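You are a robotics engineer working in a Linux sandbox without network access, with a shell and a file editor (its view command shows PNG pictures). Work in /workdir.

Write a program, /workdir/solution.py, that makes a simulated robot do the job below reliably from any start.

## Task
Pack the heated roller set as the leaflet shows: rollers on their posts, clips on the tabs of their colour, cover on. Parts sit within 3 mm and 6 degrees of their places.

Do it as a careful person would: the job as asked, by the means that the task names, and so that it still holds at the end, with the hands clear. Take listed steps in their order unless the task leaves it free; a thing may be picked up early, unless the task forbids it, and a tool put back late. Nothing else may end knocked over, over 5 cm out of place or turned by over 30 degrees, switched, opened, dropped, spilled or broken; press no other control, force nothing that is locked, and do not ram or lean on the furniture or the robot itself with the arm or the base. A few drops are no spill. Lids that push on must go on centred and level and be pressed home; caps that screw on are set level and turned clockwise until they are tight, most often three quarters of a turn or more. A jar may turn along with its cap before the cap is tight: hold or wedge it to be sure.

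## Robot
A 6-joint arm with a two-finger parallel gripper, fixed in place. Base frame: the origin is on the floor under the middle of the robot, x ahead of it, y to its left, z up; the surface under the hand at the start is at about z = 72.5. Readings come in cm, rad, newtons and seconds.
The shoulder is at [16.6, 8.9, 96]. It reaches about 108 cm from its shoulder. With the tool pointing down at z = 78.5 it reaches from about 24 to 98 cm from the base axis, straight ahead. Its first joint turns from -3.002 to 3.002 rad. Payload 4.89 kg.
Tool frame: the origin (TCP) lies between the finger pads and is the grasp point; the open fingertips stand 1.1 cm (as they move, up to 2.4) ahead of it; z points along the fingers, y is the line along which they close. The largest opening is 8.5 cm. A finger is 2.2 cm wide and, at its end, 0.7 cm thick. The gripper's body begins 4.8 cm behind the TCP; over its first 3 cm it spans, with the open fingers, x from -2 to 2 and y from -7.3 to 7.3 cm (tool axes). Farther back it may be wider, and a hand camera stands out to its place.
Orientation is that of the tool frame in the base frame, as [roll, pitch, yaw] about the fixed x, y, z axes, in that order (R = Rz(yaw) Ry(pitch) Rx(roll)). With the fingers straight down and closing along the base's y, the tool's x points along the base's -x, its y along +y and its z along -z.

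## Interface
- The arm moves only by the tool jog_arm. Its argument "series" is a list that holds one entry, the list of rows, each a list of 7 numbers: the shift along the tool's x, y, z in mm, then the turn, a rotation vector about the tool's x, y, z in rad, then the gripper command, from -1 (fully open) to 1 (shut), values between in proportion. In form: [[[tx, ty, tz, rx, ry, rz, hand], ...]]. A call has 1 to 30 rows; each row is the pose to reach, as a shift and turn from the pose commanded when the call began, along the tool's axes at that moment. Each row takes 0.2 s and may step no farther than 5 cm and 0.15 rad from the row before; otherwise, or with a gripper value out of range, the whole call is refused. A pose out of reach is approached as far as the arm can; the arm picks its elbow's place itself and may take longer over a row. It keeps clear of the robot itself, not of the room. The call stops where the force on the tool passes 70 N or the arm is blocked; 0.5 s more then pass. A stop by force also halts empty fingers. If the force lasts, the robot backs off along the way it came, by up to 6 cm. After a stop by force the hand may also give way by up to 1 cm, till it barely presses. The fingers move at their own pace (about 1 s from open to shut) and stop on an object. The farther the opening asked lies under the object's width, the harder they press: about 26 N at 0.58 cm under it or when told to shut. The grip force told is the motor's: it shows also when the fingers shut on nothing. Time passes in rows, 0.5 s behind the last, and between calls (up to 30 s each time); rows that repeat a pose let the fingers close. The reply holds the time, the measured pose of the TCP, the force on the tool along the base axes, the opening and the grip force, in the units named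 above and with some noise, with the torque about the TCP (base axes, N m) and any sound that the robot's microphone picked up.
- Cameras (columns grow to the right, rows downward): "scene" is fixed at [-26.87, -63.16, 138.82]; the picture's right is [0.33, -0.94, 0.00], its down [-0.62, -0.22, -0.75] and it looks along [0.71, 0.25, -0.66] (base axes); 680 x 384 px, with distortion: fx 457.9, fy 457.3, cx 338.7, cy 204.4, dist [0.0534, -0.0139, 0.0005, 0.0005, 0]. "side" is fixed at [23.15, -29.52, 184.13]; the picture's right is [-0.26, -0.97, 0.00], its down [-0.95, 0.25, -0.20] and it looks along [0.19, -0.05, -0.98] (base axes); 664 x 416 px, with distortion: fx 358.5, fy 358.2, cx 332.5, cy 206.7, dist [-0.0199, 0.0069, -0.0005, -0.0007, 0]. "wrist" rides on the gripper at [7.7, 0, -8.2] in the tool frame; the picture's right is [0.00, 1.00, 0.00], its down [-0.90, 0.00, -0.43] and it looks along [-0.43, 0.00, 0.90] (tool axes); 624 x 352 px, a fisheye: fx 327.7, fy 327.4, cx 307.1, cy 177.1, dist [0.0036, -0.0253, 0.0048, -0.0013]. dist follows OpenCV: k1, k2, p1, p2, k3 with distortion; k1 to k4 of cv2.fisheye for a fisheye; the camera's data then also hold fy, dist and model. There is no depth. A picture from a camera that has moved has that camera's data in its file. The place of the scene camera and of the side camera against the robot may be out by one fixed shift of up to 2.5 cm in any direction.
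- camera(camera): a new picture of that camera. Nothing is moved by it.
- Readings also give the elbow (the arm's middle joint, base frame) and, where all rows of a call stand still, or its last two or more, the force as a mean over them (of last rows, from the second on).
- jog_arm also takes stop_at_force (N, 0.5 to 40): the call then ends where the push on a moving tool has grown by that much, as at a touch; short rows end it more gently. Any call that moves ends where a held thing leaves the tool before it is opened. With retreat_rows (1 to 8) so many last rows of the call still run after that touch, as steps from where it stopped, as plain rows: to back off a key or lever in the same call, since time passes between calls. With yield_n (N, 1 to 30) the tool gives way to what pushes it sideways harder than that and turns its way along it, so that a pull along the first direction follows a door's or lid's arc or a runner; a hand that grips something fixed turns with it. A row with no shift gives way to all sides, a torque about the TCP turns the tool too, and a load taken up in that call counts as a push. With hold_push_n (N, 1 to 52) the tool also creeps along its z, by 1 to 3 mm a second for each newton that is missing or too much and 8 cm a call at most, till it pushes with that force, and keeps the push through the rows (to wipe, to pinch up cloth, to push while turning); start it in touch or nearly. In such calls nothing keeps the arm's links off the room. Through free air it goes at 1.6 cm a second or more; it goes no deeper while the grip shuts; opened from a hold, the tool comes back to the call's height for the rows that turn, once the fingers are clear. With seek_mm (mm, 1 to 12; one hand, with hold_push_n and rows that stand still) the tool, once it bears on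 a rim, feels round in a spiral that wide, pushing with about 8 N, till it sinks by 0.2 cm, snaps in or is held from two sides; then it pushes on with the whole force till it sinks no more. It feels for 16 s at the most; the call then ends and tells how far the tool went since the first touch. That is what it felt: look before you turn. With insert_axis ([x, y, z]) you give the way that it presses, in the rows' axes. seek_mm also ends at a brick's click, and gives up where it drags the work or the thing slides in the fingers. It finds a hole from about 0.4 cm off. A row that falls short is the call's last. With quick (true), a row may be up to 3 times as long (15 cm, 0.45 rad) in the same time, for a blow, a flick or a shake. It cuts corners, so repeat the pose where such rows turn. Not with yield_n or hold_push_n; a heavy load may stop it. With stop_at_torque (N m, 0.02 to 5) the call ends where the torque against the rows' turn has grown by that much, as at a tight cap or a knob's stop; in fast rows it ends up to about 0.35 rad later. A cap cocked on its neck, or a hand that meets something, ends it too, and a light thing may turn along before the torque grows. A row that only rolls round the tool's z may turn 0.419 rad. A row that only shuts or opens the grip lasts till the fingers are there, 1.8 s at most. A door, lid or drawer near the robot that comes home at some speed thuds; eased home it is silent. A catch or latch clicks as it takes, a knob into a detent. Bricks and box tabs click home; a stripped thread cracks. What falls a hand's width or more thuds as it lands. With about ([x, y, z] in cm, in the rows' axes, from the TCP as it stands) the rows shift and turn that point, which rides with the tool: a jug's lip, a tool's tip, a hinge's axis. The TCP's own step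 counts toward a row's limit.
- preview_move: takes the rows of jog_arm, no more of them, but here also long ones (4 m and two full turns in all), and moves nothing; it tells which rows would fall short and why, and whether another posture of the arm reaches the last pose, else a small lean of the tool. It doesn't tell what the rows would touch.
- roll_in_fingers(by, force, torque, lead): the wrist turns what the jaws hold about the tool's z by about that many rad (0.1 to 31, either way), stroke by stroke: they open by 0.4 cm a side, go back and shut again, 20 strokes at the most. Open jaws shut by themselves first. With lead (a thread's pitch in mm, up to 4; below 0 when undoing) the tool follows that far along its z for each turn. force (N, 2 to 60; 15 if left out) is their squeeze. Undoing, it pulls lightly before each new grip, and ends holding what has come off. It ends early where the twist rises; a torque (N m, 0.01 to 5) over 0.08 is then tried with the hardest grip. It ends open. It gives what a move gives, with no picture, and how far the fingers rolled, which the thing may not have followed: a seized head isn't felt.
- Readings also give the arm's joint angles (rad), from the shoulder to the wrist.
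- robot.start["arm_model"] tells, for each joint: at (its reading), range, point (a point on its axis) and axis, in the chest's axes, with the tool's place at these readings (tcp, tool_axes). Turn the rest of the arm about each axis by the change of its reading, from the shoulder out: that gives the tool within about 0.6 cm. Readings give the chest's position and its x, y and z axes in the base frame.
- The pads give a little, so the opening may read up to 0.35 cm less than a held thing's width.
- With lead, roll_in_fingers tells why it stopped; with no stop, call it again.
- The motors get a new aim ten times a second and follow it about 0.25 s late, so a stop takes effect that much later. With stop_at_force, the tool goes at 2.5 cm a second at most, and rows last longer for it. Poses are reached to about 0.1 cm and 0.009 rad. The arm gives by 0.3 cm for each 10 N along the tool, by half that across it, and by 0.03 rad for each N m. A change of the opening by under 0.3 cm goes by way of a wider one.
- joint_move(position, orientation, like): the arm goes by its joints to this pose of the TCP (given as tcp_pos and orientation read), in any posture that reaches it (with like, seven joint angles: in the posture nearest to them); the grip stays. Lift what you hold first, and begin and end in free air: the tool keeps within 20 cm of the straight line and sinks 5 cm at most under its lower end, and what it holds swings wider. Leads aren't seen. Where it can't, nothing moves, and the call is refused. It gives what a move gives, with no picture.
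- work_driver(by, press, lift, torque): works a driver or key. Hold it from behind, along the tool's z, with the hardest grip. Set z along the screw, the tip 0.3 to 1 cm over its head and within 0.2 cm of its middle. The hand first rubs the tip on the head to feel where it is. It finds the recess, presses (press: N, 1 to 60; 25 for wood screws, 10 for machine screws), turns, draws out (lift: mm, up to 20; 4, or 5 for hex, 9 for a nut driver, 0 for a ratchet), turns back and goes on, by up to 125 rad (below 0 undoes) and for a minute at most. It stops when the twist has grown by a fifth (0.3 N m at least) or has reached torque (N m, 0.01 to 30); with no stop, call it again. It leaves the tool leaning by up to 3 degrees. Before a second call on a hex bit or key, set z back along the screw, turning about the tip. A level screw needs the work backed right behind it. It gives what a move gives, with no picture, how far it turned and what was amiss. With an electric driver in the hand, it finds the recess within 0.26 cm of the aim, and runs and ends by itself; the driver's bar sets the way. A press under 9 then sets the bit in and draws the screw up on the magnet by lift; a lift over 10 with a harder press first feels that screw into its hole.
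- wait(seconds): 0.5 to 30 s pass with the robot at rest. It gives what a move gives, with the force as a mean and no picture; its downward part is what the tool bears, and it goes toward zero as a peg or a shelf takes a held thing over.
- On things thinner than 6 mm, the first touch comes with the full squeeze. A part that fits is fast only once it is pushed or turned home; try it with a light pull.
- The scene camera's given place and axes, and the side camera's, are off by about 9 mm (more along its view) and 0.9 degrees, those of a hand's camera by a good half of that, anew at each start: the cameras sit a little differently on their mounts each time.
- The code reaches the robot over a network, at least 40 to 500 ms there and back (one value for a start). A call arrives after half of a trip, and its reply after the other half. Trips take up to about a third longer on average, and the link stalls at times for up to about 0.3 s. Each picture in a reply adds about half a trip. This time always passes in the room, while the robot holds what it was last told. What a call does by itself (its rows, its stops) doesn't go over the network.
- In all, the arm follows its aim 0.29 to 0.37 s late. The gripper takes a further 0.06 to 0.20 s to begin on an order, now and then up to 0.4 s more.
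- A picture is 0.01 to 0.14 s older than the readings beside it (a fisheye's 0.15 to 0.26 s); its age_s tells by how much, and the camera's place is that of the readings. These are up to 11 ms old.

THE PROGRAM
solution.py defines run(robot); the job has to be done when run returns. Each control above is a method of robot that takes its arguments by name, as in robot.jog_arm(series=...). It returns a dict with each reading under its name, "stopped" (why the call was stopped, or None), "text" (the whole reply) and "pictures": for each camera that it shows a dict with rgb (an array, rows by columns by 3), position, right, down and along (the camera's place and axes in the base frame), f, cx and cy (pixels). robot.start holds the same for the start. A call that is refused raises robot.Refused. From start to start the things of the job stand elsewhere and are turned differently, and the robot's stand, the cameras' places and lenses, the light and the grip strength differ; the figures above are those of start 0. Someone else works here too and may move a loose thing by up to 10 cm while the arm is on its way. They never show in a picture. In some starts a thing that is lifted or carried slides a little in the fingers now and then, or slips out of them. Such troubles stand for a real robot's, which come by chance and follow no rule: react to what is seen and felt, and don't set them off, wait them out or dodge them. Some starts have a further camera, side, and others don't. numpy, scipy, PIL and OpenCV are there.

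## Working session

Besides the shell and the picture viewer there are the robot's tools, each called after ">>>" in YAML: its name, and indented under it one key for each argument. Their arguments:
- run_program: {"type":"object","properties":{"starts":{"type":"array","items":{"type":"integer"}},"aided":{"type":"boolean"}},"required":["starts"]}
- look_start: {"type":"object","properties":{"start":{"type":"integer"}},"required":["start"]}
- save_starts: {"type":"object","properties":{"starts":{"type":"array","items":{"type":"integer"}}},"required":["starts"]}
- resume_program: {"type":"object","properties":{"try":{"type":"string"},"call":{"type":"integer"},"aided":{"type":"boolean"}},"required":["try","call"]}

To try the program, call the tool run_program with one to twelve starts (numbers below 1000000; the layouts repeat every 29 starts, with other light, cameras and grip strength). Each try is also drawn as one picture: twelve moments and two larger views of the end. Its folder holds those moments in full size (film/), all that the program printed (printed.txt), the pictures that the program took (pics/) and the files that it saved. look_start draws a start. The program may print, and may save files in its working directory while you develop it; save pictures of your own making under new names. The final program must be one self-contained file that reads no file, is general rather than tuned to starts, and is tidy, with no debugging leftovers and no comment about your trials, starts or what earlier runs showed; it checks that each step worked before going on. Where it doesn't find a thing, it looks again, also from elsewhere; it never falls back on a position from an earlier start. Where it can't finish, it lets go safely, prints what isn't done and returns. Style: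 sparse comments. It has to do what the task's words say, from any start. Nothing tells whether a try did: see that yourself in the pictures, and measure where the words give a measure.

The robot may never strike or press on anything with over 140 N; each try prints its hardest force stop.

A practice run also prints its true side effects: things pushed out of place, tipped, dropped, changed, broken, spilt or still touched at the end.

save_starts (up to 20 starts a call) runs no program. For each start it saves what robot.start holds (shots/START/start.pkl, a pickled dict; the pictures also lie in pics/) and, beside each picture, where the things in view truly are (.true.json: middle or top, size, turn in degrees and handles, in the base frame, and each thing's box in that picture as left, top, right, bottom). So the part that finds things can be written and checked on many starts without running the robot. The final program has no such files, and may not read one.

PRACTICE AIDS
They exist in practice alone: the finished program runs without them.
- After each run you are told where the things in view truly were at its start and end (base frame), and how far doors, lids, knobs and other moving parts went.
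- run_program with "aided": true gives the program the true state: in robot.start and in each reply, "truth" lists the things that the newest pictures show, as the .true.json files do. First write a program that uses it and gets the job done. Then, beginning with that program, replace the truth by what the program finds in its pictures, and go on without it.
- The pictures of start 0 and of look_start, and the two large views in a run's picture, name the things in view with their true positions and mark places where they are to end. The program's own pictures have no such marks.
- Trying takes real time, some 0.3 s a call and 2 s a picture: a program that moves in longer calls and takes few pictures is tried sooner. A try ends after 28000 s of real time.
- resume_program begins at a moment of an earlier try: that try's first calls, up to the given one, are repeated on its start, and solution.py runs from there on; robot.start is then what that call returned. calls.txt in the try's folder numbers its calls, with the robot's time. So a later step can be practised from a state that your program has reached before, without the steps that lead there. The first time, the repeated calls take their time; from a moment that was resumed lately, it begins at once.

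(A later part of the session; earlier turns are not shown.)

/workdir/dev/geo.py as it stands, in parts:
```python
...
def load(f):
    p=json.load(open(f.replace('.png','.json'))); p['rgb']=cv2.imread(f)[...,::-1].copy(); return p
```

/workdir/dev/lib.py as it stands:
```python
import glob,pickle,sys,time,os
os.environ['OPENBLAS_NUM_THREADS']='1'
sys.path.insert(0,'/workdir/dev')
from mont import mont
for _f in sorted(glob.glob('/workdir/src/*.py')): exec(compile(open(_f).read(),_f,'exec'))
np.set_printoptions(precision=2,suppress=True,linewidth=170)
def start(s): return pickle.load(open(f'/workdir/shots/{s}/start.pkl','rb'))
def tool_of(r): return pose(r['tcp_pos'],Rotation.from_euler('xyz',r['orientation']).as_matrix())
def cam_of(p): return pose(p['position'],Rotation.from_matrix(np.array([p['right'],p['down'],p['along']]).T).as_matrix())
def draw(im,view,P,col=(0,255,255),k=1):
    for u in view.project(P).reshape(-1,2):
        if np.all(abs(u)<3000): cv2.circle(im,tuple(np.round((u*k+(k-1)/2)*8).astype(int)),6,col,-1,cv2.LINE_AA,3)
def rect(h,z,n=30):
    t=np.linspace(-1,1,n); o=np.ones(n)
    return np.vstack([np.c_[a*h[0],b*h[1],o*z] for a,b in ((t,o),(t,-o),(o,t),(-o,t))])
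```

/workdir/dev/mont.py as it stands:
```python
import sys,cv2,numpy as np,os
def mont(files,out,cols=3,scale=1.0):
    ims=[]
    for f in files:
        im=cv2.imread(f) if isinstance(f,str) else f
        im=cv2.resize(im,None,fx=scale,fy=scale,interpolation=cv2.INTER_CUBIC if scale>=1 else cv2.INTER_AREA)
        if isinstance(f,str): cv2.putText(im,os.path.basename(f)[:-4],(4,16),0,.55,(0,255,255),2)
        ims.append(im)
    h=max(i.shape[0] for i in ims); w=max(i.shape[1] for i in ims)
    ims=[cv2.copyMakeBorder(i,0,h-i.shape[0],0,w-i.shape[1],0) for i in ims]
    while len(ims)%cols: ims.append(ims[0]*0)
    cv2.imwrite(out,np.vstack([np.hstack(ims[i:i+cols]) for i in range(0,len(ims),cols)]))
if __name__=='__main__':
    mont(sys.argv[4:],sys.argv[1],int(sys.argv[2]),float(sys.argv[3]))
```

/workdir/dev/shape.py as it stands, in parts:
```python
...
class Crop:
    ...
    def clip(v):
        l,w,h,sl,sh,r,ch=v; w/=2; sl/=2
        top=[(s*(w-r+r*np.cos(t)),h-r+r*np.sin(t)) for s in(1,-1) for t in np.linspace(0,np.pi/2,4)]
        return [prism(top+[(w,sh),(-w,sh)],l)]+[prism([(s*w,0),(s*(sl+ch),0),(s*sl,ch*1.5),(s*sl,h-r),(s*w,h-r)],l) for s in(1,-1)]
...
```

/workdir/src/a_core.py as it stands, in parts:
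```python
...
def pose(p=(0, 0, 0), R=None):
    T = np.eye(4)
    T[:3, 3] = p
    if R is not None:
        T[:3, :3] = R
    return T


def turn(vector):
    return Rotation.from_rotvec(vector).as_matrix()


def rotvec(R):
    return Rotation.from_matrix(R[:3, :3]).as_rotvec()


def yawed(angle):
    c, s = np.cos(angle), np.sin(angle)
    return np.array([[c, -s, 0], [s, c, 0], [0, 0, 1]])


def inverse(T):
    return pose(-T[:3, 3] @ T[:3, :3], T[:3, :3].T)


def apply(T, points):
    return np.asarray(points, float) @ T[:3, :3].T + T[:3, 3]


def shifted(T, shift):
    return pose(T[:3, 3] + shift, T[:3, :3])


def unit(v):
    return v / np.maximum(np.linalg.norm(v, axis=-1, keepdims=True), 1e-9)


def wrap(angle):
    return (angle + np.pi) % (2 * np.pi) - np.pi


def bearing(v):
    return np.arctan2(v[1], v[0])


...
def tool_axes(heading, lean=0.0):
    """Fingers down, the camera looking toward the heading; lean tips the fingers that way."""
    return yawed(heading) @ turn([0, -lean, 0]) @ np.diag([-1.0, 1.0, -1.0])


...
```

View /workdir/view/a.png

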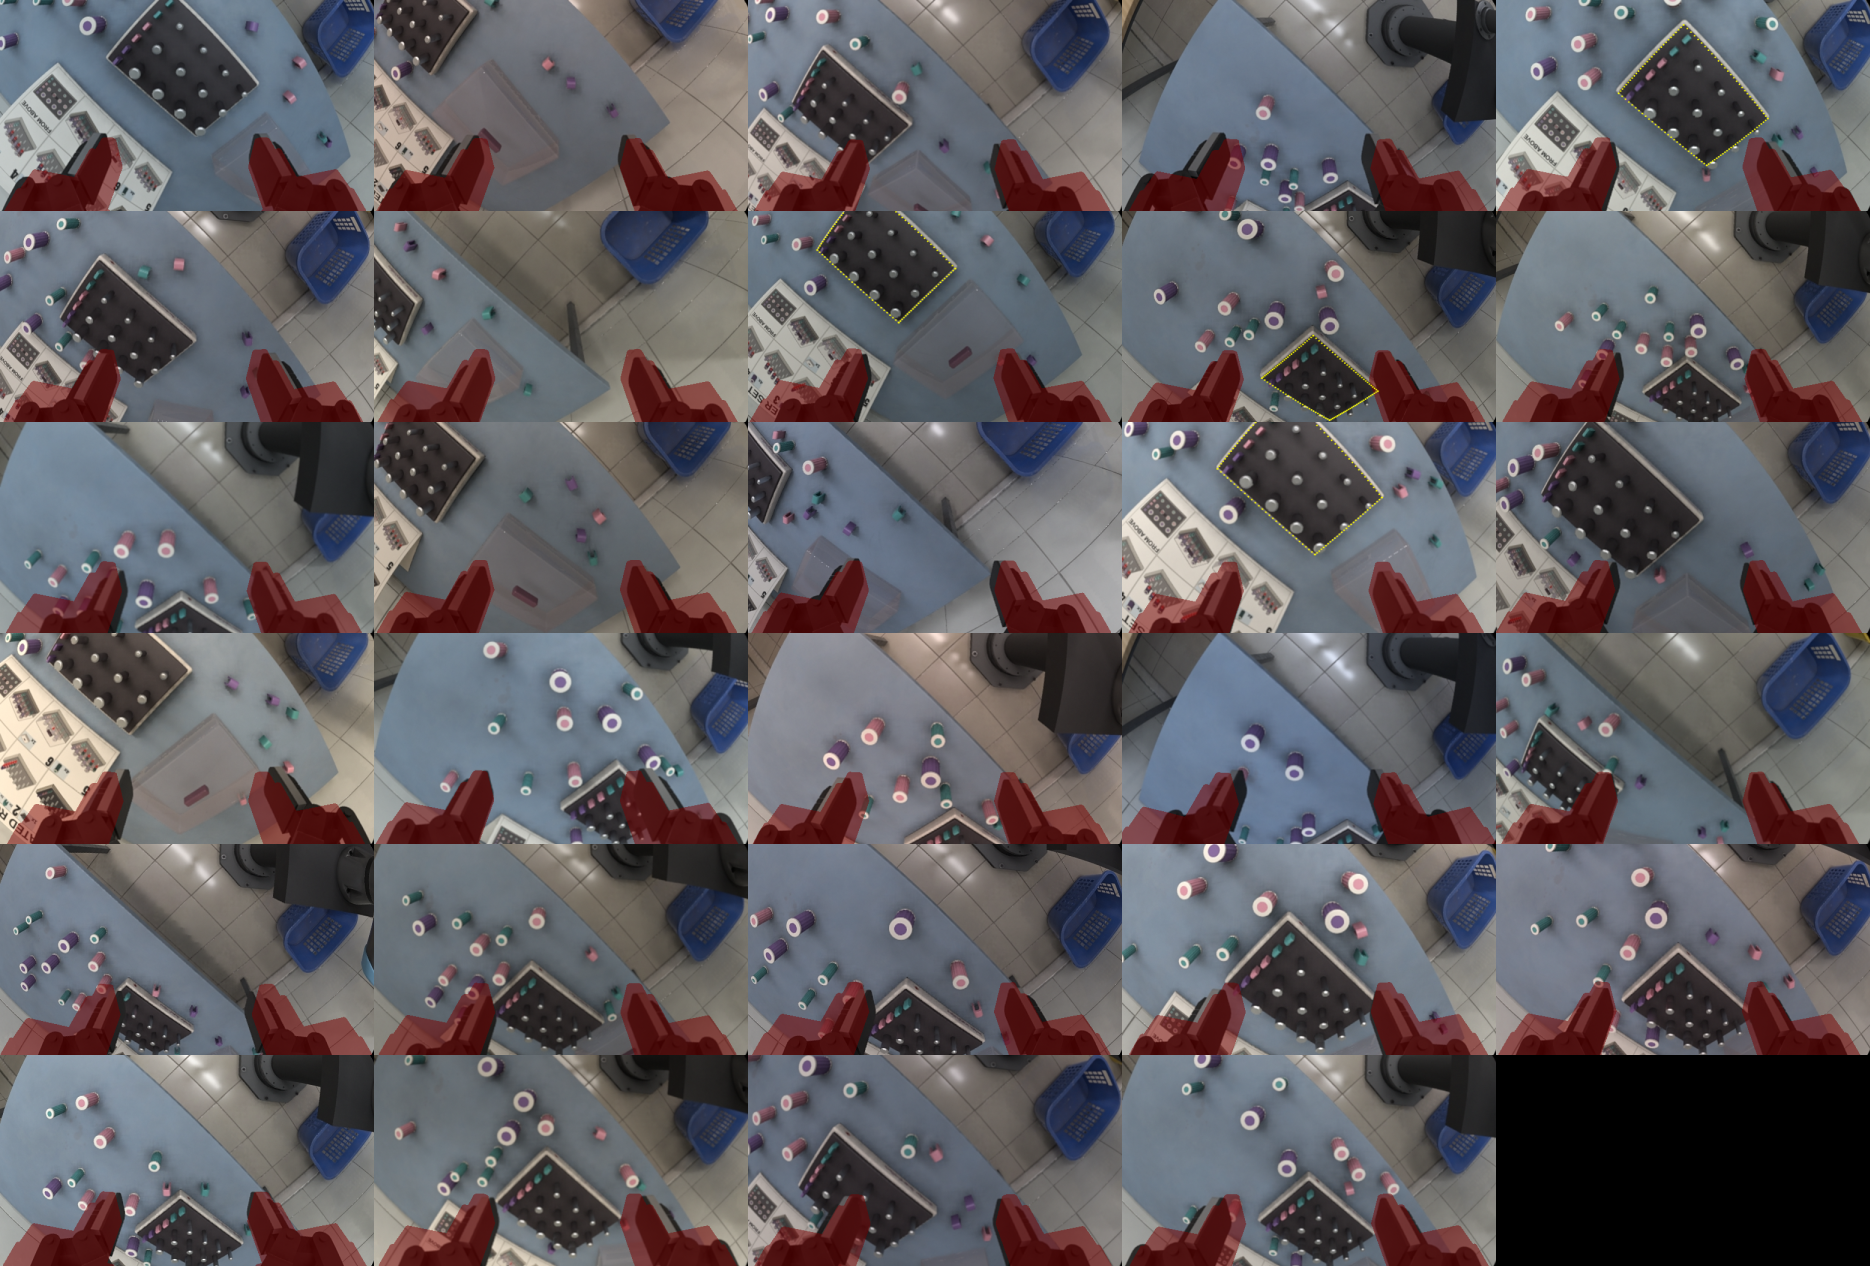

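```bash
cd /workdir; cat > src/f_arm.py <<'EOF'


# ---------------------------------------------------------------- the arm

class Chain:
    """The arm's kinematics, to tell beforehand what it reaches and where its wrist will be."""

    def __init__(self, start):
        model = start["arm_model"]
        real = np.linalg.norm(model["axis"], axis=1) > 0.5
        self.zero, self.limits = np.array(model["at"])[real], np.array(model["range"])[real]
        self.points = np.array(model["point"])[real] + start["chest position"]
        self.axes = unit(np.array(model["axis"])[real])
        self.tool = pose(np.add(model["tcp"], start["chest position"]), np.transpose(model["tool_axes"]))
        self.home = np.array(start["joint angles"])[real]
        self.start = self.forward(self.home)[0]

    def forward(self, joints):
        T, points, axes = np.eye(4), [], []
        for axis, point, R in zip(self.axes, self.points, turn(self.axes * (joints - self.zero)[:, None])):
            points.append(apply(T, point))
            axes.append(T[:3, :3] @ axis)
            T = T @ pose(point - R @ point, R)
        return T @ self.tool, np.array(points), np.array(axes)

    def azimuth(self, p):
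        """The way that the arm points when its tool is at p."""
        reach = p[:2] - self.points[0, :2]
        return bearing(reach) + np.arcsin(min(13.4 / np.linalg.norm(reach), 1))

    def twist(self, T):
        """The tool's heading against the arm's azimuth, which the last joint limits."""
        return wrap(bearing(T[:, 1]) - np.pi / 2 - self.azimuth(T[:3, 3] - 14 * T[:3, 2]))

    def solve(self, T):
        """The places of the joints with the tool at T, or None if out of reach."""
        joints = self.home.copy()
        joints[0] += self.azimuth(T[:3, 3] - 14 * T[:3, 2]) - self.azimuth(self.start[:3, 3])
        joints[5] += self.twist(self.start) - self.twist(T)
        for _ in range(30):
            now, points, axes = self.forward(joints)
            miss = np.r_[T[:3, 3] - now[:3, 3], 30 * rotvec(T @ now.T * 1.0) if False else
                         30 * rotvec(T[:3, :3] @ now[:3, :3].T)]
            if np.linalg.norm(miss) < 0.05:
                inside = (joints > self.limits[:, 0] + 0.05) & (joints < self.limits[:, 1] - 0.05)
                return points if inside.all() else None
            J = np.r_[np.cross(axes, now[:3, 3] - points).T, 30 * axes.T]
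            step = np.linalg.solve(J.T @ J + 0.5 * np.eye(6), J.T @ miss)
            joints = joints + step * min(1, 0.4 / abs(step).max())
        return None

    def between(self, A, B, stride):
        """Poses from A (left out) to B, turning the way round that the last joint allows."""
        first, last = (bearing(T[:, 1]) for T in (A, B))
        swing = (self.twist(B) - self.twist(A)
                 + self.azimuth(B[:3, 3] - 14 * B[:3, 2]) - self.azimuth(A[:3, 3] - 14 * A[:3, 2]))
        swing += wrap(last - first - swing)
        tilt = yawed(-first) @ A[:3, :3]
        change = rotvec(tilt.T @ yawed(-last) @ B[:3, :3])
        count = int(max(np.linalg.norm(B[:3, 3] - A[:3, 3]) / stride,
                        (abs(swing) + np.linalg.norm(change)) / 0.13)) + 1
        return [pose(A[:3, 3] + t * (B[:3, 3] - A[:3, 3]), yawed(first + t * swing) @ tilt @ turn(t * change))
                for t in np.arange(1, count + 1) / count]


class Arm:
    """Moves the tool, keeping track of the commanded pose that jog_arm's rows refer to."""

    def __init__(self, robot):
        self.robot, self.reading = robot, robot.start
        self.chain = Chain(robot.start)
        self.aim, self.opening = self.tool, 8.5

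    @property
    def tool(self):
        return pose(self.reading["tcp_pos"], Rotation.from_euler("xyz", self.reading["orientation"]).as_matrix())

    @property
    def width(self):
        return self.reading["gripper_width"]

    def jog(self, poses, **options):
        back = inverse(self.aim)
        hand = 1 - 2 * self.opening / 8.5
        rows = [[float(x) for x in (*(10 * (back @ T)[:3, 3]), *rotvec(back @ T), hand)] for T in poses]
        self.reading = self.robot.jog_arm(series=[rows], **options)
        return not self.reading["stopped"]

    def move(self, *goals, stride=4.0, **options):
        """Goes through the goals; False if it was stopped on the way."""
        path = [self.aim]
        for goal in goals:
            path += self.chain.between(path[-1], goal, stride)
        path = path[1:]
        while path:
            turned = np.array([np.linalg.norm(rotvec(inverse(self.aim) @ T)) for T in path[:29]])
            count = np.argmax(turned > 2.6) or len(turned)
            part, path = path[:count], path[count:]
            if not self.jog(part if path else part + part[-1:], **options):
                self.stopped_on(part)
                return False
            self.aim = part[-1]
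            if np.linalg.norm(self.tool[:3, 3] - self.aim[:3, 3]) > 1.0:
                self.aim = self.tool
                return False
        return True

    def stopped_on(self, path):
        line = path[-1][:3, 3] - self.aim[:3, 3]
        along = unit(line) * (unit(line) @ (self.tool[:3, 3] - self.aim[:3, 3]))
        straight = shifted(self.aim, along)
        miss = inverse(straight) @ self.tool
        close = np.linalg.norm(miss[:3, 3]) < 0.4 and np.linalg.norm(rotvec(miss)) < 0.03
        self.aim = straight if close else self.tool

    def grip(self, opening):
        self.opening = float(np.clip(opening, 0, 8.5))
        self.jog([self.aim])
EOF
sed -i 's/miss = np.r_\[T\[:3, 3\] - now\[:3, 3\], 30 \* rotvec(T @ now.T \* 1.0) if False else/miss = np.r_[T[:3, 3] - now[:3, 3], 30 * rotvec(T[:3, :3] @ now[:3, :3].T)]/; /^ *30 \* rotvec(T\[:3, :3\] @ now\[:3, :3\].T)\]$/d' src/f_arm.py
cat > dev/shim.py <<'EOF'


import pickle as _pk, time as _tm
class _Logged:
    def __init__(s, robot):
        s._r = robot; s.start = robot.start; s.Refused = robot.Refused; s._f = open('calls.pkl', 'wb')
        _pk.dump(('start', {}, s._slim(robot.start)), s._f)
    def _slim(s, r):
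        r = dict(r)
        if r.get('pictures'):
            r['pictures'] = {k: {**p, 'rgb': cv2.imencode('.png', p['rgb'])[1]} for k, p in r['pictures'].items()}
        return r
    def __getattr__(s, name):
        def call(**kw):
            r = getattr(s._r, name)(**kw)
            _pk.dump((name, kw, s._slim(r)), s._f); s._f.flush()
            return r
        return call
_run = run
def run(robot):
    _run(_Logged(robot))
EOF
cat > dev/x_survey.py <<'EOF'

def run(robot):
    arm = Arm(robot)
    sc = robot.start['pictures']['scene']
    hit = np.array(sc['position']) + np.array(sc['along']) * (72.5 - sc['position'][2]) / sc['along'][2]
    az = np.clip(bearing(hit), -52 * DEG, -28 * DEG)
    arm.move(pose((*arm.aim[:2, 3], 107), arm.aim[:3, :3]))
    for d, r, lean in ((0, 66, -25), (35, 66, -25), (22, 74, 0), (-25, 74, 0), (-35, 66, -25)):
        a = az + d * DEG
        ok = arm.move(pose((r * np.cos(a), r * np.sin(a), 107), tool_axes(a, lean * DEG)))
        if not ok: print(arm.reading['text'])
        robot.camera(camera='wrist')
EOF
cat src/*.py dev/x_survey.py dev/shim.py > solution.py; cat >> dev/lib.py <<'EOF'
def calls(d):
    out=[]; f=open(f'{d}/calls.pkl','rb')
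    while True:
        try: n,kw,r=pickle.load(f)
        except (EOFError,pickle.UnpicklingError): break
        for p in (r.get('pictures') or {}).values(): p['rgb']=cv2.imdecode(p['rgb'],1)
        out.append((n,kw,r))
    return out
def shots_of(C):
    last=C[0][2]; out=[]
    for n,kw,r in C[1:]:
        if 'tcp_pos' in r: last=r
        if n=='camera' and 'wrist' in r['pictures']: out.append((r['pictures']['wrist'],tool_of(last),last['gripper_width']))
    return out
EOF
cd dev; python - <<'EOF'
from lib import *
for s in (0,3,19):
    S=start(s); c=Chain(S); print(c.home,c.limits.T,c.twist(c.start), c.azimuth(c.start[:3,3]))
    for h in (-160,-90,0,90,160):
        T=pose((60,-60,80),tool_axes(c.azimuth(np.array([60,-60,80.]))+h*DEG,-10*DEG)); t=time.time(); P=c.solve(T); print(h,None if P is None else (P-T[:3,3])[3:].ravel(),time.time()-t)
EOF
```

```text
[-0.87  0.19  1.59  1.78  1.57 -0.87] [[-2.97 -1.66  0.03 -1.15 -2.97 -3.05]
 [ 2.97  1.95  2.86  4.76  2.97  3.05]] 0.40651159390836256 -0.40643192050542953
-160 [-19.96   3.44  22.51  -9.01   9.88  22.52  -2.34   0.78  13.98] 0.0036988258361816406
-90 [-18.59  -0.89  24.49  -7.54   5.39  24.49  -1.53  -1.93  13.98] 0.0030090808868408203
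0 [-12.74  -1.36  25.48  -2.13   5.63  25.48   1.93  -1.53  13.98] 0.003373861312866211
90 [-13.53   4.1   23.34  -3.16  11.44  23.34   1.53   1.93  13.98] 0.002783536911010742
160 None 0.0027968883514404297
[-1.84  0.17  1.68  1.85  1.57 -1.84] [[-2.97 -1.66  0.03 -1.15 -2.97 -3.05]
 [ 2.97  1.95  2.86  4.76  2.97  3.05]] 1.3617727150924095 -1.3628708902578097
-160 [-19.97   3.48  22.54  -9.02   9.92  22.54  -2.35   0.82  14.01] 0.0025434494018554688
-90 [-18.58  -0.88  24.49  -7.54   5.39  24.49  -1.53  -1.92  13.99] 0.0026938915252685547
0 [-12.75  -1.35  25.49  -2.14   5.63  25.49   1.92  -1.53  13.98] 0.0027039051055908203
90 [-13.52   4.09  23.34  -3.16  11.44  23.34   1.53   1.92  13.99] 0.002680540084838867
160 None 0.0027887821197509766
[ 0.18 -0.11  1.97  1.87  1.57  0.18] [[-2.97 -1.66  0.03 -1.15 -2.97 -3.05]
 [ 2.97  1.95  2.86  4.76  2.97  3.05]] -0.781078505204094 0.7810461722311708
-160 [-19.97   3.46  22.52  -9.01   9.89  22.52  -2.34   0.79  13.99] 0.004007101058959961
-90 [-18.61  -0.85  24.5   -7.56   5.42  24.5   -1.55  -1.9   13.99] 0.002765178680419922
0 [-12.75  -1.35  25.49  -2.13   5.63  25.48   1.93  -1.53  13.98] 0.0031092166900634766
90 [-13.54   4.13  23.34  -3.18  11.47  23.34   1.52   1.95  13.99] 0.0027399063110351562
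160 None 0.002802133560180664
```

>>> run_program:
  starts: [0,1,2,3,4,5,6,7,8,9,10,11]

```text
start 0: the program ran to its end; ended at 19 s after 11 calls; force stops 0; side effects: none; picture: runs/006_start0/film.png
truly, at the start (base frame, cm): large roller middle [22.4, -60.5, 75.5], turned -60.0 degrees; large roller middle [45.6, -52.3, 75.5], turned 178.0 degrees; large roller middle [44.7, -80.3, 75.5], turned -26.0 degrees; large roller middle [27.3, -37.2, 75.5], turned 54.0 degrees; medium roller middle [18.0, -47.2, 75.5], turned -87.0 degrees; medium roller middle [39.5, -56.5, 75.5], turned -168.0 degrees; medium roller middle [31.0, -42.5, 75.5], turned -32.0 degrees; medium roller middle [25.3, -50.0, 75.5], turned 78.0 degrees; small roller middle [37.6, -65.3, 75.5], turned -168.0 degrees; small roller middle [33.4, -79.0, 75.5], turned 20.0 degrees; small roller middle [8.2, -54.6, 75.5], turned -2.0 degrees; small roller middle [12.9, -50.4, 75.5], turned -150.0 degrees; roller clip middle [46.4, -20.7, 74.2], turned 81.0 degrees; roller clip middle [76.4, 10.0, 74.2], turned 106.0 degrees; roller clip middle [53.2, -8.2, 74.2], turned -139.0 degrees; roller clip middle [61.8, -9.1, 74.2], turned 42.0 degrees
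truly, at the end (base frame, cm): large roller middle [22.4, -60.5, 75.5], turned -60.0 degrees; large roller middle [45.6, -52.3, 75.5], turned 178.0 degrees; large roller middle [44.7, -80.3, 75.5], turned -26.0 degrees; large roller middle [27.3, -37.2, 75.5], turned 54.0 degrees; medium roller middle [18.0, -47.2, 75.5], turned -87.0 degrees; medium roller middle [39.5, -56.5, 75.5], turned -168.0 degrees; medium roller middle [31.0, -42.5, 75.5], turned -32.0 degrees; medium roller middle [25.3, -50.0, 75.5], turned 78.0 degrees; small roller middle [37.6, -65.3, 75.5], turned -168.0 degrees; small roller middle [33.4, -79.0, 75.5], turned 20.0 degrees; small roller middle [8.2, -54.6, 75.5], turned -2.0 degrees; small roller middle [12.9, -50.4, 75.5], turned -150.0 degrees; roller clip middle [46.4, -20.7, 74.2], turned 81.0 degrees; roller clip middle [76.4, 10.0, 74.2], turned 106.0 degrees; roller clip middle [53.2, -8.2, 74.2], turned -139.0 degrees; roller clip middle [61.8, -9.1, 74.2], turned 42.0 degrees

start 1: the program ran to its end; ended at 16 s after 11 calls; force stops 0; side effects: none; picture: runs/006_start1/film.png
truly, at the start (base frame, cm): large roller middle [35.7, -40.9, 75.5], turned 68.0 degrees; large roller middle [29.1, -87.1, 75.5], turned 58.0 degrees; large roller middle [27.0, -56.0, 75.5], turned -59.0 degrees; large roller middle [62.2, -55.5, 75.5], turned -32.0 degrees; medium roller middle [49.0, -70.4, 75.5], turned -79.0 degrees; medium roller middle [35.7, -67.5, 75.5], turned -35.0 degrees; medium roller middle [9.1, -68.4, 75.5], turned 150.0 degrees; medium roller middle [11.0, -79.2, 75.5], turned -81.0 degrees; small roller middle [29.4, -76.6, 75.5], turned 38.0 degrees; small roller middle [14.8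, -84.2, 75.5], turned 30.0 degrees; small roller middle [27.0, -64.4, 75.5], turned 39.0 degrees; small roller middle [10.3, -60.5, 75.5], turned -112.0 degrees; roller clip middle [67.9, -12.3, 74.2], turned -1.0 degrees; roller clip middle [74.7, -2.2, 74.2], turned 124.0 degrees; roller clip middle [63.5, -17.1, 74.2], turned 43.0 degrees; roller clip middle [43.6, -30.8, 74.2], turned -15.0 degrees
truly, at the end (base frame, cm): large roller middle [35.7, -40.9, 75.5], turned 68.0 degrees; large roller middle [29.1, -87.1, 75.5], turned 58.0 degrees; large roller middle [27.0, -56.0, 75.5], turned -59.0 degrees; large roller middle [62.2, -55.5, 75.5], turned -32.0 degrees; medium roller middle [49.0, -70.4, 75.5], turned -79.0 degrees; medium roller middle [35.7, -67.5, 75.5], turned -35.0 degrees; medium roller middle [9.1, -68.4, 75.5], turned 150.0 degrees; medium roller middle [11.0, -79.2, 75.5], turned -81.0 degrees; small roller middle [29.4, -76.6, 75.5], turned 38.0 degrees; small roller middle [14.8, -84.2, 75.5], turned 30.0 degrees; small roller middle [27.0, -64.4, 75.5], turned 39.0 degrees; small roller middle [10.3, -60.5, 75.5], turned -112.0 degrees; roller clip middle [67.9, -12.3, 74.2], turned -1.0 degrees; roller clip middle [74.7, -2.2, 74.2], turned 124.0 degrees; roller clip middle [63.5, -17.1, 74.2], turned 43.0 degrees; roller clip middle [43.6, -30.8, 74.2], turned -15.0 degrees

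start 2: the program ran to its end; ended at 20 s after 11 calls; force stops 0; side effects: none; picture: runs/006_start2/film.png
truly, at the start (base frame, cm): large roller middle [56.2, -72.6, 75.5], turned -5.0 degrees; large roller middle [24.1, -59.5, 75.5], turned 105.0 degrees; large roller middle [36.6, -64.5, 75.5], turned -24.0 degrees; large roller middle [33.3, -82.7, 75.5], turned -29.0 degrees; medium roller middle [57.5, -34.3, 75.5], turned 177.0 degrees; medium roller middle [40.4, -49.0, 75.5], turned -177.0 degrees; medium roller middle [30.9, -69.4, 75.5], turned 12.0 degrees; medium roller middle [25.1, -78.2, 75.5], turned -169.0 degrees; small roller middle [63.0, -67.7, 75.5], turned 103.0 degrees; small roller middle [33.9, -50.4, 75.5], turned 60.0 degrees; small roller middle [46.6, -42.2, 75.5], turned 158.0 degrees; small roller middle [40.6, -74.1, 75.5], turned 157.0 degrees; roller clip middle [78.8, -4.2, 74.2], turned 80.0 degrees; roller clip middle [72.4, -24.9, 74.2], turned 130.0 degrees; roller clip middle [78.6, -52.4, 74.2], turned 6.0 degrees; roller clip middle [92.6, -6.0, 74.2], turned 49.0 degrees
truly, at the end (base frame, cm): large roller middle [56.2, -72.6, 75.5], turned -5.0 degrees; large roller middle [24.1, -59.5, 75.5], turned 105.0 degrees; large roller middle [36.6, -64.5, 75.5], turned -24.0 degrees; large roller middle [33.3, -82.7, 75.5], turned -29.0 degrees; medium roller middle [57.5, -34.3, 75.5], turned 177.0 degrees; medium roller middle [40.4, -49.0, 75.5], turned -177.0 degrees; medium roller middle [30.9, -69.4, 75.5], turned 12.0 degrees; medium roller middle [25.1, -78.2, 75.5], turned -169.0 degrees; small roller middle [63.0, -67.7, 75.5], turned 103.0 degrees; small roller middle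 [33.9, -50.4, 75.5], turned 60.0 degrees; small roller middle [46.6, -42.2, 75.5], turned 158.0 degrees; small roller middle [40.6, -74.1, 75.5], turned 157.0 degrees; roller clip middle [78.8, -4.2, 74.2], turned 80.0 degrees; roller clip middle [72.4, -24.9, 74.2], turned 130.0 degrees; roller clip middle [78.6, -52.4, 74.2], turned 6.0 degrees; roller clip middle [92.6, -6.0, 74.2], turned 49.0 degrees

start 3: the program ran to its end; ended at 17 s after 11 calls; force stops 0; side effects: none; picture: runs/006_start3/film.png
truly, at the start (base frame, cm): large roller middle [32.1, -50.2, 75.5], turned -15.0 degrees; large roller middle [27.7, -64.7, 75.5], turned -35.0 degrees; large roller middle [40.5, -61.8, 75.5], turned -45.0 degrees; large roller middle [28.0, -73.2, 75.5], turned -51.0 degrees; medium roller middle [34.6, -35.9, 75.5], turned -159.0 degrees; medium roller middle [45.3, -58.0, 75.5], turned -96.0 degrees; medium roller middle [50.1, -80.8, 75.5], turned -14.0 degrees; medium roller middle [14.4, -64.2, 75.5], turned 47.0 degrees; small roller middle [32.7, -86.9, 75.5], turned 32.0 degrees; small roller middle [35.1, -59.3, 75.5], turned 9.0 degrees; small roller middle [53.5, -62.7, 75.5], turned 66.0 degrees; small roller middle [33.8, -66.4, 75.5], turned 93.0 degrees; roller clip middle [46.4, -30.3, 74.2], turned -2.0 degrees; roller clip middle [63.1, -17.6, 74.2], turned -115.0 degrees; roller clip middle [78.3, 0.4, 74.2], turned -56.0 degrees; roller clip middle [51.4, -17.3, 74.2], turned -92.0 degrees
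truly, at the end (base frame, cm): large roller middle [32.1, -50.2, 75.5], turned -15.0 degrees; large roller middle [27.7, -64.7, 75.5], turned -35.0 degrees; large roller middle [40.5, -61.8, 75.5], turned -45.0 degrees; large roller middle [28.0, -73.2, 75.5], turned -51.0 degrees; medium roller middle [34.6, -35.9, 75.5], turned -159.0 degrees; medium roller middle [45.3, -58.0, 75.5], turned -96.0 degrees; medium roller middle [50.1, -80.8, 75.5], turned -14.0 degrees; medium roller middle [14.4, -64.2, 75.5], turned 47.0 degrees; small roller middle [32.7, -86.9, 75.5], turned 32.0 degrees; small roller middle [35.1, -59.3, 75.5], turned 9.0 degrees; small roller middle [53.5, -62.7, 75.5], turned 66.0 degrees; small roller middle [33.8, -66.4, 75.5], turned 93.0 degrees; roller clip middle [46.4, -30.3, 74.2], turned -2.0 degrees; roller clip middle [63.1, -17.6, 74.2], turned -115.0 degrees; roller clip middle [78.3, 0.4, 74.2], turned -56.0 degrees; roller clip middle [51.4, -17.3, 74.2], turned -92.0 degrees

start 4: the program ran to its end; ended at 17 s after 11 calls; force stops 0; side effects: none; picture: runs/006_start4/film.png
truly, at the start (base frame, cm): large roller middle [43.4, -70.3, 75.5], turned 105.0 degrees; large roller middle [21.2, -50.4, 75.5], turned 118.0 degrees; large roller middle [29.3, -36.7, 75.5], turned -20.0 degrees; large roller middle [6.7, -64.6, 75.5], turned 84.0 degrees; medium roller middle [46.3, -58.9, 75.5], turned 43.0 degrees; medium roller middle [32.2, -42.7, 75.5], turned -14.0 degrees; medium roller middle [39.0, -59.3, 75.5], turned -113.0 degrees; medium roller middle [31.6, -70.3, 75.5], turned -42.0 degrees; small roller middle [34.4, -50.9, 75.5], turned -77.0 degrees; small roller middle [20.9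, -69.1, 75.5], turned -108.0 degrees; small roller middle [35.4, -26.0, 75.5], turned -45.0 degrees; small roller middle [31.3, -57.5, 75.5], turned -44.0 degrees; roller clip middle [76.3, 2.4, 74.2], turned -146.0 degrees; roller clip middle [60.1, -11.5, 74.2], turned -51.0 degrees; roller clip middle [72.3, -34.3, 74.2], turned -85.0 degrees; roller clip middle [45.4, -21.4, 74.2], turned -98.0 degrees
truly, at the end (base frame, cm): large roller middle [43.4, -70.3, 75.5], turned 105.0 degrees; large roller middle [21.2, -50.4, 75.5], turned 118.0 degrees; large roller middle [29.3, -36.7, 75.5], turned -20.0 degrees; large roller middle [6.7, -64.6, 75.5], turned 84.0 degrees; medium roller middle [46.3, -58.9, 75.5], turned 43.0 degrees; medium roller middle [32.2, -42.7, 75.5], turned -14.0 degrees; medium roller middle [39.0, -59.3, 75.5], turned -113.0 degrees; medium roller middle [31.6, -70.3, 75.5], turned -42.0 degrees; small roller middle [34.4, -50.9, 75.5], turned -77.0 degrees; small roller middle [20.9, -69.1, 75.5], turned -108.0 degrees; small roller middle [35.4, -26.0, 75.5], turned -45.0 degrees; small roller middle [31.3, -57.5, 75.5], turned -44.0 degrees; roller clip middle [76.3, 2.4, 74.2], turned -146.0 degrees; roller clip middle [60.1, -11.5, 74.2], turned -51.0 degrees; roller clip middle [72.3, -34.3, 74.2], turned -85.0 degrees; roller clip middle [45.4, -21.4, 74.2], turned -98.0 degrees

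start 5: the program ran to its end; ended at 18 s after 11 calls; force stops 0; side effects: none; picture: runs/006_start5/film.png
truly, at the start (base frame, cm): large roller middle [47.3, -67.8, 75.5], turned 165.0 degrees; large roller middle [26.9, -60.0, 75.5], turned 85.0 degrees; large roller middle [13.2, -51.7, 75.5], turned -156.0 degrees; large roller middle [35.2, -76.9, 75.5], turned -8.0 degrees; medium roller middle [57.4, -52.0, 75.5], turned 127.0 degrees; medium roller middle [20.2, -44.1, 75.5], turned -10.0 degrees; medium roller middle [28.7, -68.7, 75.5], turned -50.0 degrees; medium roller middle [8.9, -62.1, 75.5], turned 1.0 degrees; small roller middle [25.0, -50.6, 75.5], turned -118.0 degrees; small roller middle [40.2, -56.6, 75.5], turned -3.0 degrees; small roller middle [52.1, -58.0, 75.5], turned 44.0 degrees; small roller middle [14.7, -65.6, 75.5], turned 67.0 degrees; roller clip middle [69.9, -10.7, 74.2], turned -113.0 degrees; roller clip middle [51.7, -13.5, 74.2], turned 97.0 degrees; roller clip middle [35.0, -28.9, 74.2], turned 174.0 degrees; roller clip middle [66.3, 0.3, 74.2], turned -59.0 degrees
truly, at the end (base frame, cm): large roller middle [47.3, -67.8, 75.5], turned 165.0 degrees; large roller middle [26.9, -60.0, 75.5], turned 85.0 degrees; large roller middle [13.2, -51.7, 75.5], turned -156.0 degrees; large roller middle [35.2, -76.9, 75.5], turned -8.0 degrees; medium roller middle [57.4, -52.0, 75.5], turned 127.0 degrees; medium roller middle [20.2, -44.1, 75.5], turned -10.0 degrees; medium roller middle [28.7, -68.7, 75.5], turned -50.0 degrees; medium roller middle [8.9, -62.1, 75.5], turned 1.0 degrees; small roller middle [25.0, -50.6, 75.5], turned -118.0 degrees; small roller middle [40.2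, -56.6, 75.5], turned -3.0 degrees; small roller middle [52.1, -58.0, 75.5], turned 44.0 degrees; small roller middle [14.7, -65.6, 75.5], turned 67.0 degrees; roller clip middle [69.9, -10.7, 74.2], turned -113.0 degrees; roller clip middle [51.7, -13.5, 74.2], turned 97.0 degrees; roller clip middle [35.0, -28.9, 74.2], turned 174.0 degrees; roller clip middle [66.3, 0.3, 74.2], turned -59.0 degrees

start 6: the program ran to its end; ended at 16 s after 11 calls; force stops 0; side effects: none; picture: runs/006_start6/film.png
truly, at the start (base frame, cm): large roller middle [48.7, -81.4, 75.5], turned -56.0 degrees; large roller middle [44.3, -93.2, 75.5], turned -96.0 degrees; large roller middle [40.2, -71.1, 75.5], turned -70.0 degrees; large roller middle [44.4, -63.5, 75.5], turned 129.0 degrees; medium roller middle [22.8, -73.9, 75.5], turned -52.0 degrees; medium roller middle [36.5, -58.8, 75.5], turned -67.0 degrees; medium roller middle [31.2, -55.4, 75.5], turned 47.0 degrees; medium roller middle [28.9, -72.9, 75.5], turned -26.0 degrees; small roller middle [36.3, -76.7, 75.5], turned 56.0 degrees; small roller middle [23.1, -83.4, 75.5], turned -107.0 degrees; small roller middle [60.2, -72.3, 75.5], turned -162.0 degrees; small roller middle [20.5, -68.3, 75.5], turned -86.0 degrees; roller clip middle [47.9, -36.1, 74.2], turned 36.0 degrees; roller clip middle [69.5, -36.1, 74.2], turned -69.0 degrees; roller clip middle [42.5, -39.2, 74.2], turned -114.0 degrees; roller clip middle [55.7, -28.2, 74.2], turned -19.0 degrees
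truly, at the end (base frame, cm): large roller middle [48.7, -81.4, 75.5], turned -56.0 degrees; large roller middle [44.3, -93.2, 75.5], turned -96.0 degrees; large roller middle [40.2, -71.1, 75.5], turned -70.0 degrees; large roller middle [44.4, -63.5, 75.5], turned 129.0 degrees; medium roller middle [22.8, -73.9, 75.5], turned -52.0 degrees; medium roller middle [36.5, -58.8, 75.5], turned -67.0 degrees; medium roller middle [31.2, -55.4, 75.5], turned 47.0 degrees; medium roller middle [28.9, -72.9, 75.5], turned -26.0 degrees; small roller middle [36.3, -76.7, 75.5], turned 56.0 degrees; small roller middle [23.1, -83.4, 75.5], turned -107.0 degrees; small roller middle [60.2, -72.3, 75.5], turned -162.0 degrees; small roller middle [20.5, -68.3, 75.5], turned -86.0 degrees; roller clip middle [47.9, -36.1, 74.2], turned 36.0 degrees; roller clip middle [69.5, -36.1, 74.2], turned -69.0 degrees; roller clip middle [42.5, -39.2, 74.2], turned -114.0 degrees; roller clip middle [55.7, -28.2, 74.2], turned -19.0 degrees

start 7: the program ran to its end; ended at 19 s after 11 calls; force stops 0; side effects: none; picture: runs/006_start7/film.png
truly, at the start (base frame, cm): large roller middle [28.8, -64.5, 75.5], turned -62.0 degrees; large roller middle [8.3, -74.4, 75.5], turned -77.0 degrees; large roller middle [17.5, -48.2, 75.5], turned 65.0 degrees; large roller middle [54.1, -58.8, 75.5], turned -34.0 degrees; medium roller middle [31.3, -49.0, 75.5], turned 73.0 degrees; medium roller middle [23.7, -51.7, 75.5], turned 74.0 degrees; medium roller middle [43.5, -61.2, 75.5], turned -160.0 degrees; medium roller middle [33.7, -76.8, 75.5], turned -28.0 degrees; small roller middle [17.2, -70.7, 75.5], turned -5.0 degrees; small roller middle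 [33.0, -39.2, 75.5], turned 47.0 degrees; small roller middle [40.0, -73.1, 75.5], turned 118.0 degrees; small roller middle [5.2, -58.8, 75.5], turned 112.0 degrees; roller clip middle [31.5, -32.4, 74.2], turned -158.0 degrees; roller clip middle [78.0, -0.7, 74.2], turned 60.0 degrees; roller clip middle [76.9, -11.6, 74.2], turned 42.0 degrees; roller clip middle [45.4, -18.9, 74.2], turned 50.0 degrees
truly, at the end (base frame, cm): large roller middle [28.8, -64.5, 75.5], turned -62.0 degrees; large roller middle [8.3, -74.4, 75.5], turned -77.0 degrees; large roller middle [17.5, -48.2, 75.5], turned 65.0 degrees; large roller middle [54.1, -58.8, 75.5], turned -34.0 degrees; medium roller middle [31.3, -49.0, 75.5], turned 73.0 degrees; medium roller middle [23.7, -51.7, 75.5], turned 74.0 degrees; medium roller middle [43.5, -61.2, 75.5], turned -160.0 degrees; medium roller middle [33.7, -76.8, 75.5], turned -28.0 degrees; small roller middle [17.2, -70.7, 75.5], turned -5.0 degrees; small roller middle [33.0, -39.2, 75.5], turned 47.0 degrees; small roller middle [40.0, -73.1, 75.5], turned 118.0 degrees; small roller middle [5.2, -58.8, 75.5], turned 112.0 degrees; roller clip middle [31.5, -32.4, 74.2], turned -158.0 degrees; roller clip middle [78.0, -0.7, 74.2], turned 60.0 degrees; roller clip middle [76.9, -11.6, 74.2], turned 42.0 degrees; roller clip middle [45.4, -18.9, 74.2], turned 50.0 degrees

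start 8: the program ran to its end; ended at 16 s after 11 calls; force stops 0; side effects: none; picture: runs/006_start8/film.png
truly, at the start (base frame, cm): large roller middle [28.4, -51.8, 75.5], turned 154.0 degrees; large roller middle [22.4, -77.9, 75.5], turned -155.0 degrees; large roller middle [11.2, -55.4, 75.5], turned 49.0 degrees; large roller middle [29.6, -41.1, 75.5], turned 119.0 degrees; medium roller middle [35.0, -69.7, 75.5], turned 37.0 degrees; medium roller middle [19.3, -40.4, 75.5], turned 85.0 degrees; medium roller middle [25.7, -61.5, 75.5], turned 24.0 degrees; medium roller middle [4.4, -67.8, 75.5], turned -130.0 degrees; small roller middle [33.5, -61.9, 75.5], turned -32.0 degrees; small roller middle [55.1, -54.5, 75.5], turned -99.0 degrees; small roller middle [8.0, -59.3, 75.5], turned -79.0 degrees; small roller middle [31.6, -57.2, 75.5], turned 123.0 degrees; roller clip middle [76.6, 5.3, 74.2], turned 48.0 degrees; roller clip middle [64.7, -2.6, 74.2], turned -104.0 degrees; roller clip middle [24.1, -42.5, 74.2], turned -166.0 degrees; roller clip middle [53.7, -13.0, 74.2], turned 118.0 degrees
truly, at the end (base frame, cm): large roller middle [28.4, -51.8, 75.5], turned 154.0 degrees; large roller middle [22.4, -77.9, 75.5], turned -155.0 degrees; large roller middle [11.2, -55.4, 75.5], turned 49.0 degrees; large roller middle [29.6, -41.1, 75.5], turned 119.0 degrees; medium roller middle [35.0, -69.7, 75.5], turned 37.0 degrees; medium roller middle [19.3, -40.4, 75.5], turned 85.0 degrees; medium roller middle [25.7, -61.5, 75.5], turned 24.0 degrees; medium roller middle [4.4, -67.8, 75.5], turned -130.0 degrees; small roller middle [33.5, -61.9, 75.5], turned -32.0 degrees; small roller middle [55.1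, -54.5, 75.5], turned -99.0 degrees; small roller middle [8.0, -59.3, 75.5], turned -79.0 degrees; small roller middle [31.6, -57.2, 75.5], turned 123.0 degrees; roller clip middle [76.6, 5.3, 74.2], turned 48.0 degrees; roller clip middle [64.7, -2.6, 74.2], turned -104.0 degrees; roller clip middle [24.1, -42.5, 74.2], turned -166.0 degrees; roller clip middle [53.7, -13.0, 74.2], turned 118.0 degrees

start 9: the program ran to its end; ended at 17 s after 11 calls; force stops 0; side effects: none; picture: runs/006_start9/film.png
truly, at the start (base frame, cm): large roller middle [29.1, -49.1, 75.5], turned 130.0 degrees; large roller middle [48.6, -82.0, 75.5], turned -53.0 degrees; large roller middle [36.9, -72.9, 75.5], turned -91.0 degrees; large roller middle [38.8, -38.5, 75.5], turned 99.0 degrees; medium roller middle [38.0, -56.4, 75.5], turned 69.0 degrees; medium roller middle [34.9, -50.5, 75.5], turned -40.0 degrees; medium roller middle [28.7, -84.0, 75.5], turned 74.0 degrees; medium roller middle [34.2, -62.4, 75.5], turned -17.0 degrees; small roller middle [25.8, -72.5, 75.5], turned 160.0 degrees; small roller middle [30.8, -55.7, 75.5], turned -7.0 degrees; small roller middle [21.5, -59.5, 75.5], turned -30.0 degrees; small roller middle [30.5, -68.0, 75.5], turned -149.0 degrees; roller clip middle [72.0, -42.3, 74.2], turned 44.0 degrees; roller clip middle [58.3, -20.2, 74.2], turned 57.0 degrees; roller clip middle [55.5, -28.9, 74.2], turned -60.0 degrees; roller clip middle [52.2, -31.5, 74.2], turned -25.0 degrees
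truly, at the end (base frame, cm): large roller middle [29.1, -49.1, 75.5], turned 130.0 degrees; large roller middle [48.6, -82.0, 75.5], turned -53.0 degrees; large roller middle [36.9, -72.9, 75.5], turned -91.0 degrees; large roller middle [38.8, -38.5, 75.5], turned 99.0 degrees; medium roller middle [38.0, -56.4, 75.5], turned 69.0 degrees; medium roller middle [34.9, -50.5, 75.5], turned -40.0 degrees; medium roller middle [28.7, -84.0, 75.5], turned 74.0 degrees; medium roller middle [34.2, -62.4, 75.5], turned -17.0 degrees; small roller middle [25.8, -72.5, 75.5], turned 160.0 degrees; small roller middle [30.8, -55.7, 75.5], turned -7.0 degrees; small roller middle [21.5, -59.5, 75.5], turned -30.0 degrees; small roller middle [30.5, -68.0, 75.5], turned -149.0 degrees; roller clip middle [72.0, -42.3, 74.2], turned 44.0 degrees; roller clip middle [58.3, -20.2, 74.2], turned 57.0 degrees; roller clip middle [55.5, -28.9, 74.2], turned -60.0 degrees; roller clip middle [52.2, -31.5, 74.2], turned -25.0 degrees

start 10: the program ran to its end; ended at 21 s after 11 calls; force stops 0; side effects: none; picture: runs/006_start10/film.png
truly, at the start (base frame, cm): large roller middle [47.1, -79.6, 75.5], turned 106.0 degrees; large roller middle [46.0, -70.4, 75.5], turned 116.0 degrees; large roller middle [38.2, -52.3, 75.5], turned 131.0 degrees; large roller middle [34.9, -59.8, 75.5], turned 59.0 degrees; medium roller middle [35.2, -75.6, 75.5], turned 101.0 degrees; medium roller middle [36.7, -37.7, 75.5], turned -168.0 degrees; medium roller middle [25.1, -55.1, 75.5], turned 20.0 degrees; medium roller middle [24.7, -46.8, 75.5], turned 67.0 degrees; small roller middle [30.6, -82.6, 75.5], turned 65.0 degrees; small roller middle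 [44.1, -26.9, 75.5], turned 100.0 degrees; small roller middle [53.4, -62.7, 75.5], turned 115.0 degrees; small roller middle [29.6, -63.8, 75.5], turned 6.0 degrees; roller clip middle [46.7, -23.0, 74.2], turned -35.0 degrees; roller clip middle [64.7, -15.2, 74.2], turned 164.0 degrees; roller clip middle [56.7, -14.8, 74.2], turned 144.0 degrees; roller clip middle [64.6, -5.7, 74.2], turned 98.0 degrees
truly, at the end (base frame, cm): large roller middle [47.1, -79.6, 75.5], turned 106.0 degrees; large roller middle [46.0, -70.4, 75.5], turned 116.0 degrees; large roller middle [38.2, -52.3, 75.5], turned 131.0 degrees; large roller middle [34.9, -59.8, 75.5], turned 59.0 degrees; medium roller middle [35.2, -75.6, 75.5], turned 101.0 degrees; medium roller middle [36.7, -37.7, 75.5], turned -168.0 degrees; medium roller middle [25.1, -55.1, 75.5], turned 20.0 degrees; medium roller middle [24.7, -46.8, 75.5], turned 67.0 degrees; small roller middle [30.6, -82.6, 75.5], turned 65.0 degrees; small roller middle [44.1, -26.9, 75.5], turned 100.0 degrees; small roller middle [53.4, -62.7, 75.5], turned 115.0 degrees; small roller middle [29.6, -63.8, 75.5], turned 6.0 degrees; roller clip middle [46.7, -23.0, 74.2], turned -35.0 degrees; roller clip middle [64.7, -15.2, 74.2], turned 164.0 degrees; roller clip middle [56.7, -14.8, 74.2], turned 144.0 degrees; roller clip middle [64.6, -5.7, 74.2], turned 98.0 degrees

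start 11: the program ran to its end; ended at 19 s after 11 calls; force stops 0; side effects: none; picture: runs/006_start11/film.png
truly, at the start (base frame, cm): large roller middle [39.2, -79.2, 75.5], turned 157.0 degrees; large roller middle [32.2, -70.5, 75.5], turned -95.0 degrees; large roller middle [40.0, -56.0, 75.5], turned 32.0 degrees; large roller middle [27.9, -41.6, 75.5], turned -31.0 degrees; medium roller middle [42.7, -28.2, 75.5], turned -41.0 degrees; medium roller middle [26.4, -82.0, 75.5], turned -179.0 degrees; medium roller middle [16.1, -74.1, 75.5], turned 124.0 degrees; medium roller middle [33.3, -49.7, 75.5], turned 29.0 degrees; small roller middle [39.1, -66.5, 75.5], turned 129.0 degrees; small roller middle [47.9, -67.6, 75.5], turned -106.0 degrees; small roller middle [21.6, -53.8, 75.5], turned -101.0 degrees; small roller middle [34.4, -34.0, 75.5], turned -26.0 degrees; roller clip middle [64.0, -8.4, 74.2], turned -65.0 degrees; roller clip middle [75.2, -6.2, 74.2], turned -8.0 degrees; roller clip middle [44.0, -35.7, 74.2], turned 61.0 degrees; roller clip middle [70.8, -2.6, 74.2], turned 46.0 degrees
truly, at the end (base frame, cm): large roller middle [39.2, -79.2, 75.5], turned 157.0 degrees; large roller middle [32.2, -70.5, 75.5], turned -95.0 degrees; large roller middle [40.0, -56.0, 75.5], turned 32.0 degrees; large roller middle [27.9, -41.6, 75.5], turned -31.0 degrees; medium roller middle [42.7, -28.2, 75.5], turned -41.0 degrees; medium roller middle [26.4, -82.0, 75.5], turned -179.0 degrees; medium roller middle [16.1, -74.1, 75.5], turned 124.0 degrees; medium roller middle [33.3, -49.7, 75.5], turned 29.0 degrees; small roller middle [39.1, -66.5, 75.5], turned 129.0 degrees; small roller middle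 [47.9, -67.6, 75.5], turned -106.0 degrees; small roller middle [21.6, -53.8, 75.5], turned -101.0 degrees; small roller middle [34.4, -34.0, 75.5], turned -26.0 degrees; roller clip middle [64.0, -8.4, 74.2], turned -65.0 degrees; roller clip middle [75.2, -6.2, 74.2], turned -8.0 degrees; roller clip middle [44.0, -35.7, 74.2], turned 61.0 degrees; roller clip middle [70.8, -2.6, 74.2], turned 46.0 degrees
```

```bash
ls /workdir/runs
```

```text
003_start0
004_start0
005_start0
006_start0
006_start1
006_start10
006_start11
006_start2
006_start3
006_start4
006_start5
006_start6
006_start7
006_start8
006_start9
```

```bash
cd /workdir/dev; python - <<'EOF'
from lib import *
ims=[]
for s in (0,2,3,6,8,9):
    C=calls(f'../runs/006_start{s}')
    ims+=[p['rgb'][...,::-1] for p,T,w in shots_of(C)]
mont(ims,'/workdir/view/a.png',5,.62)
EOF
```

```text
(no output)
```

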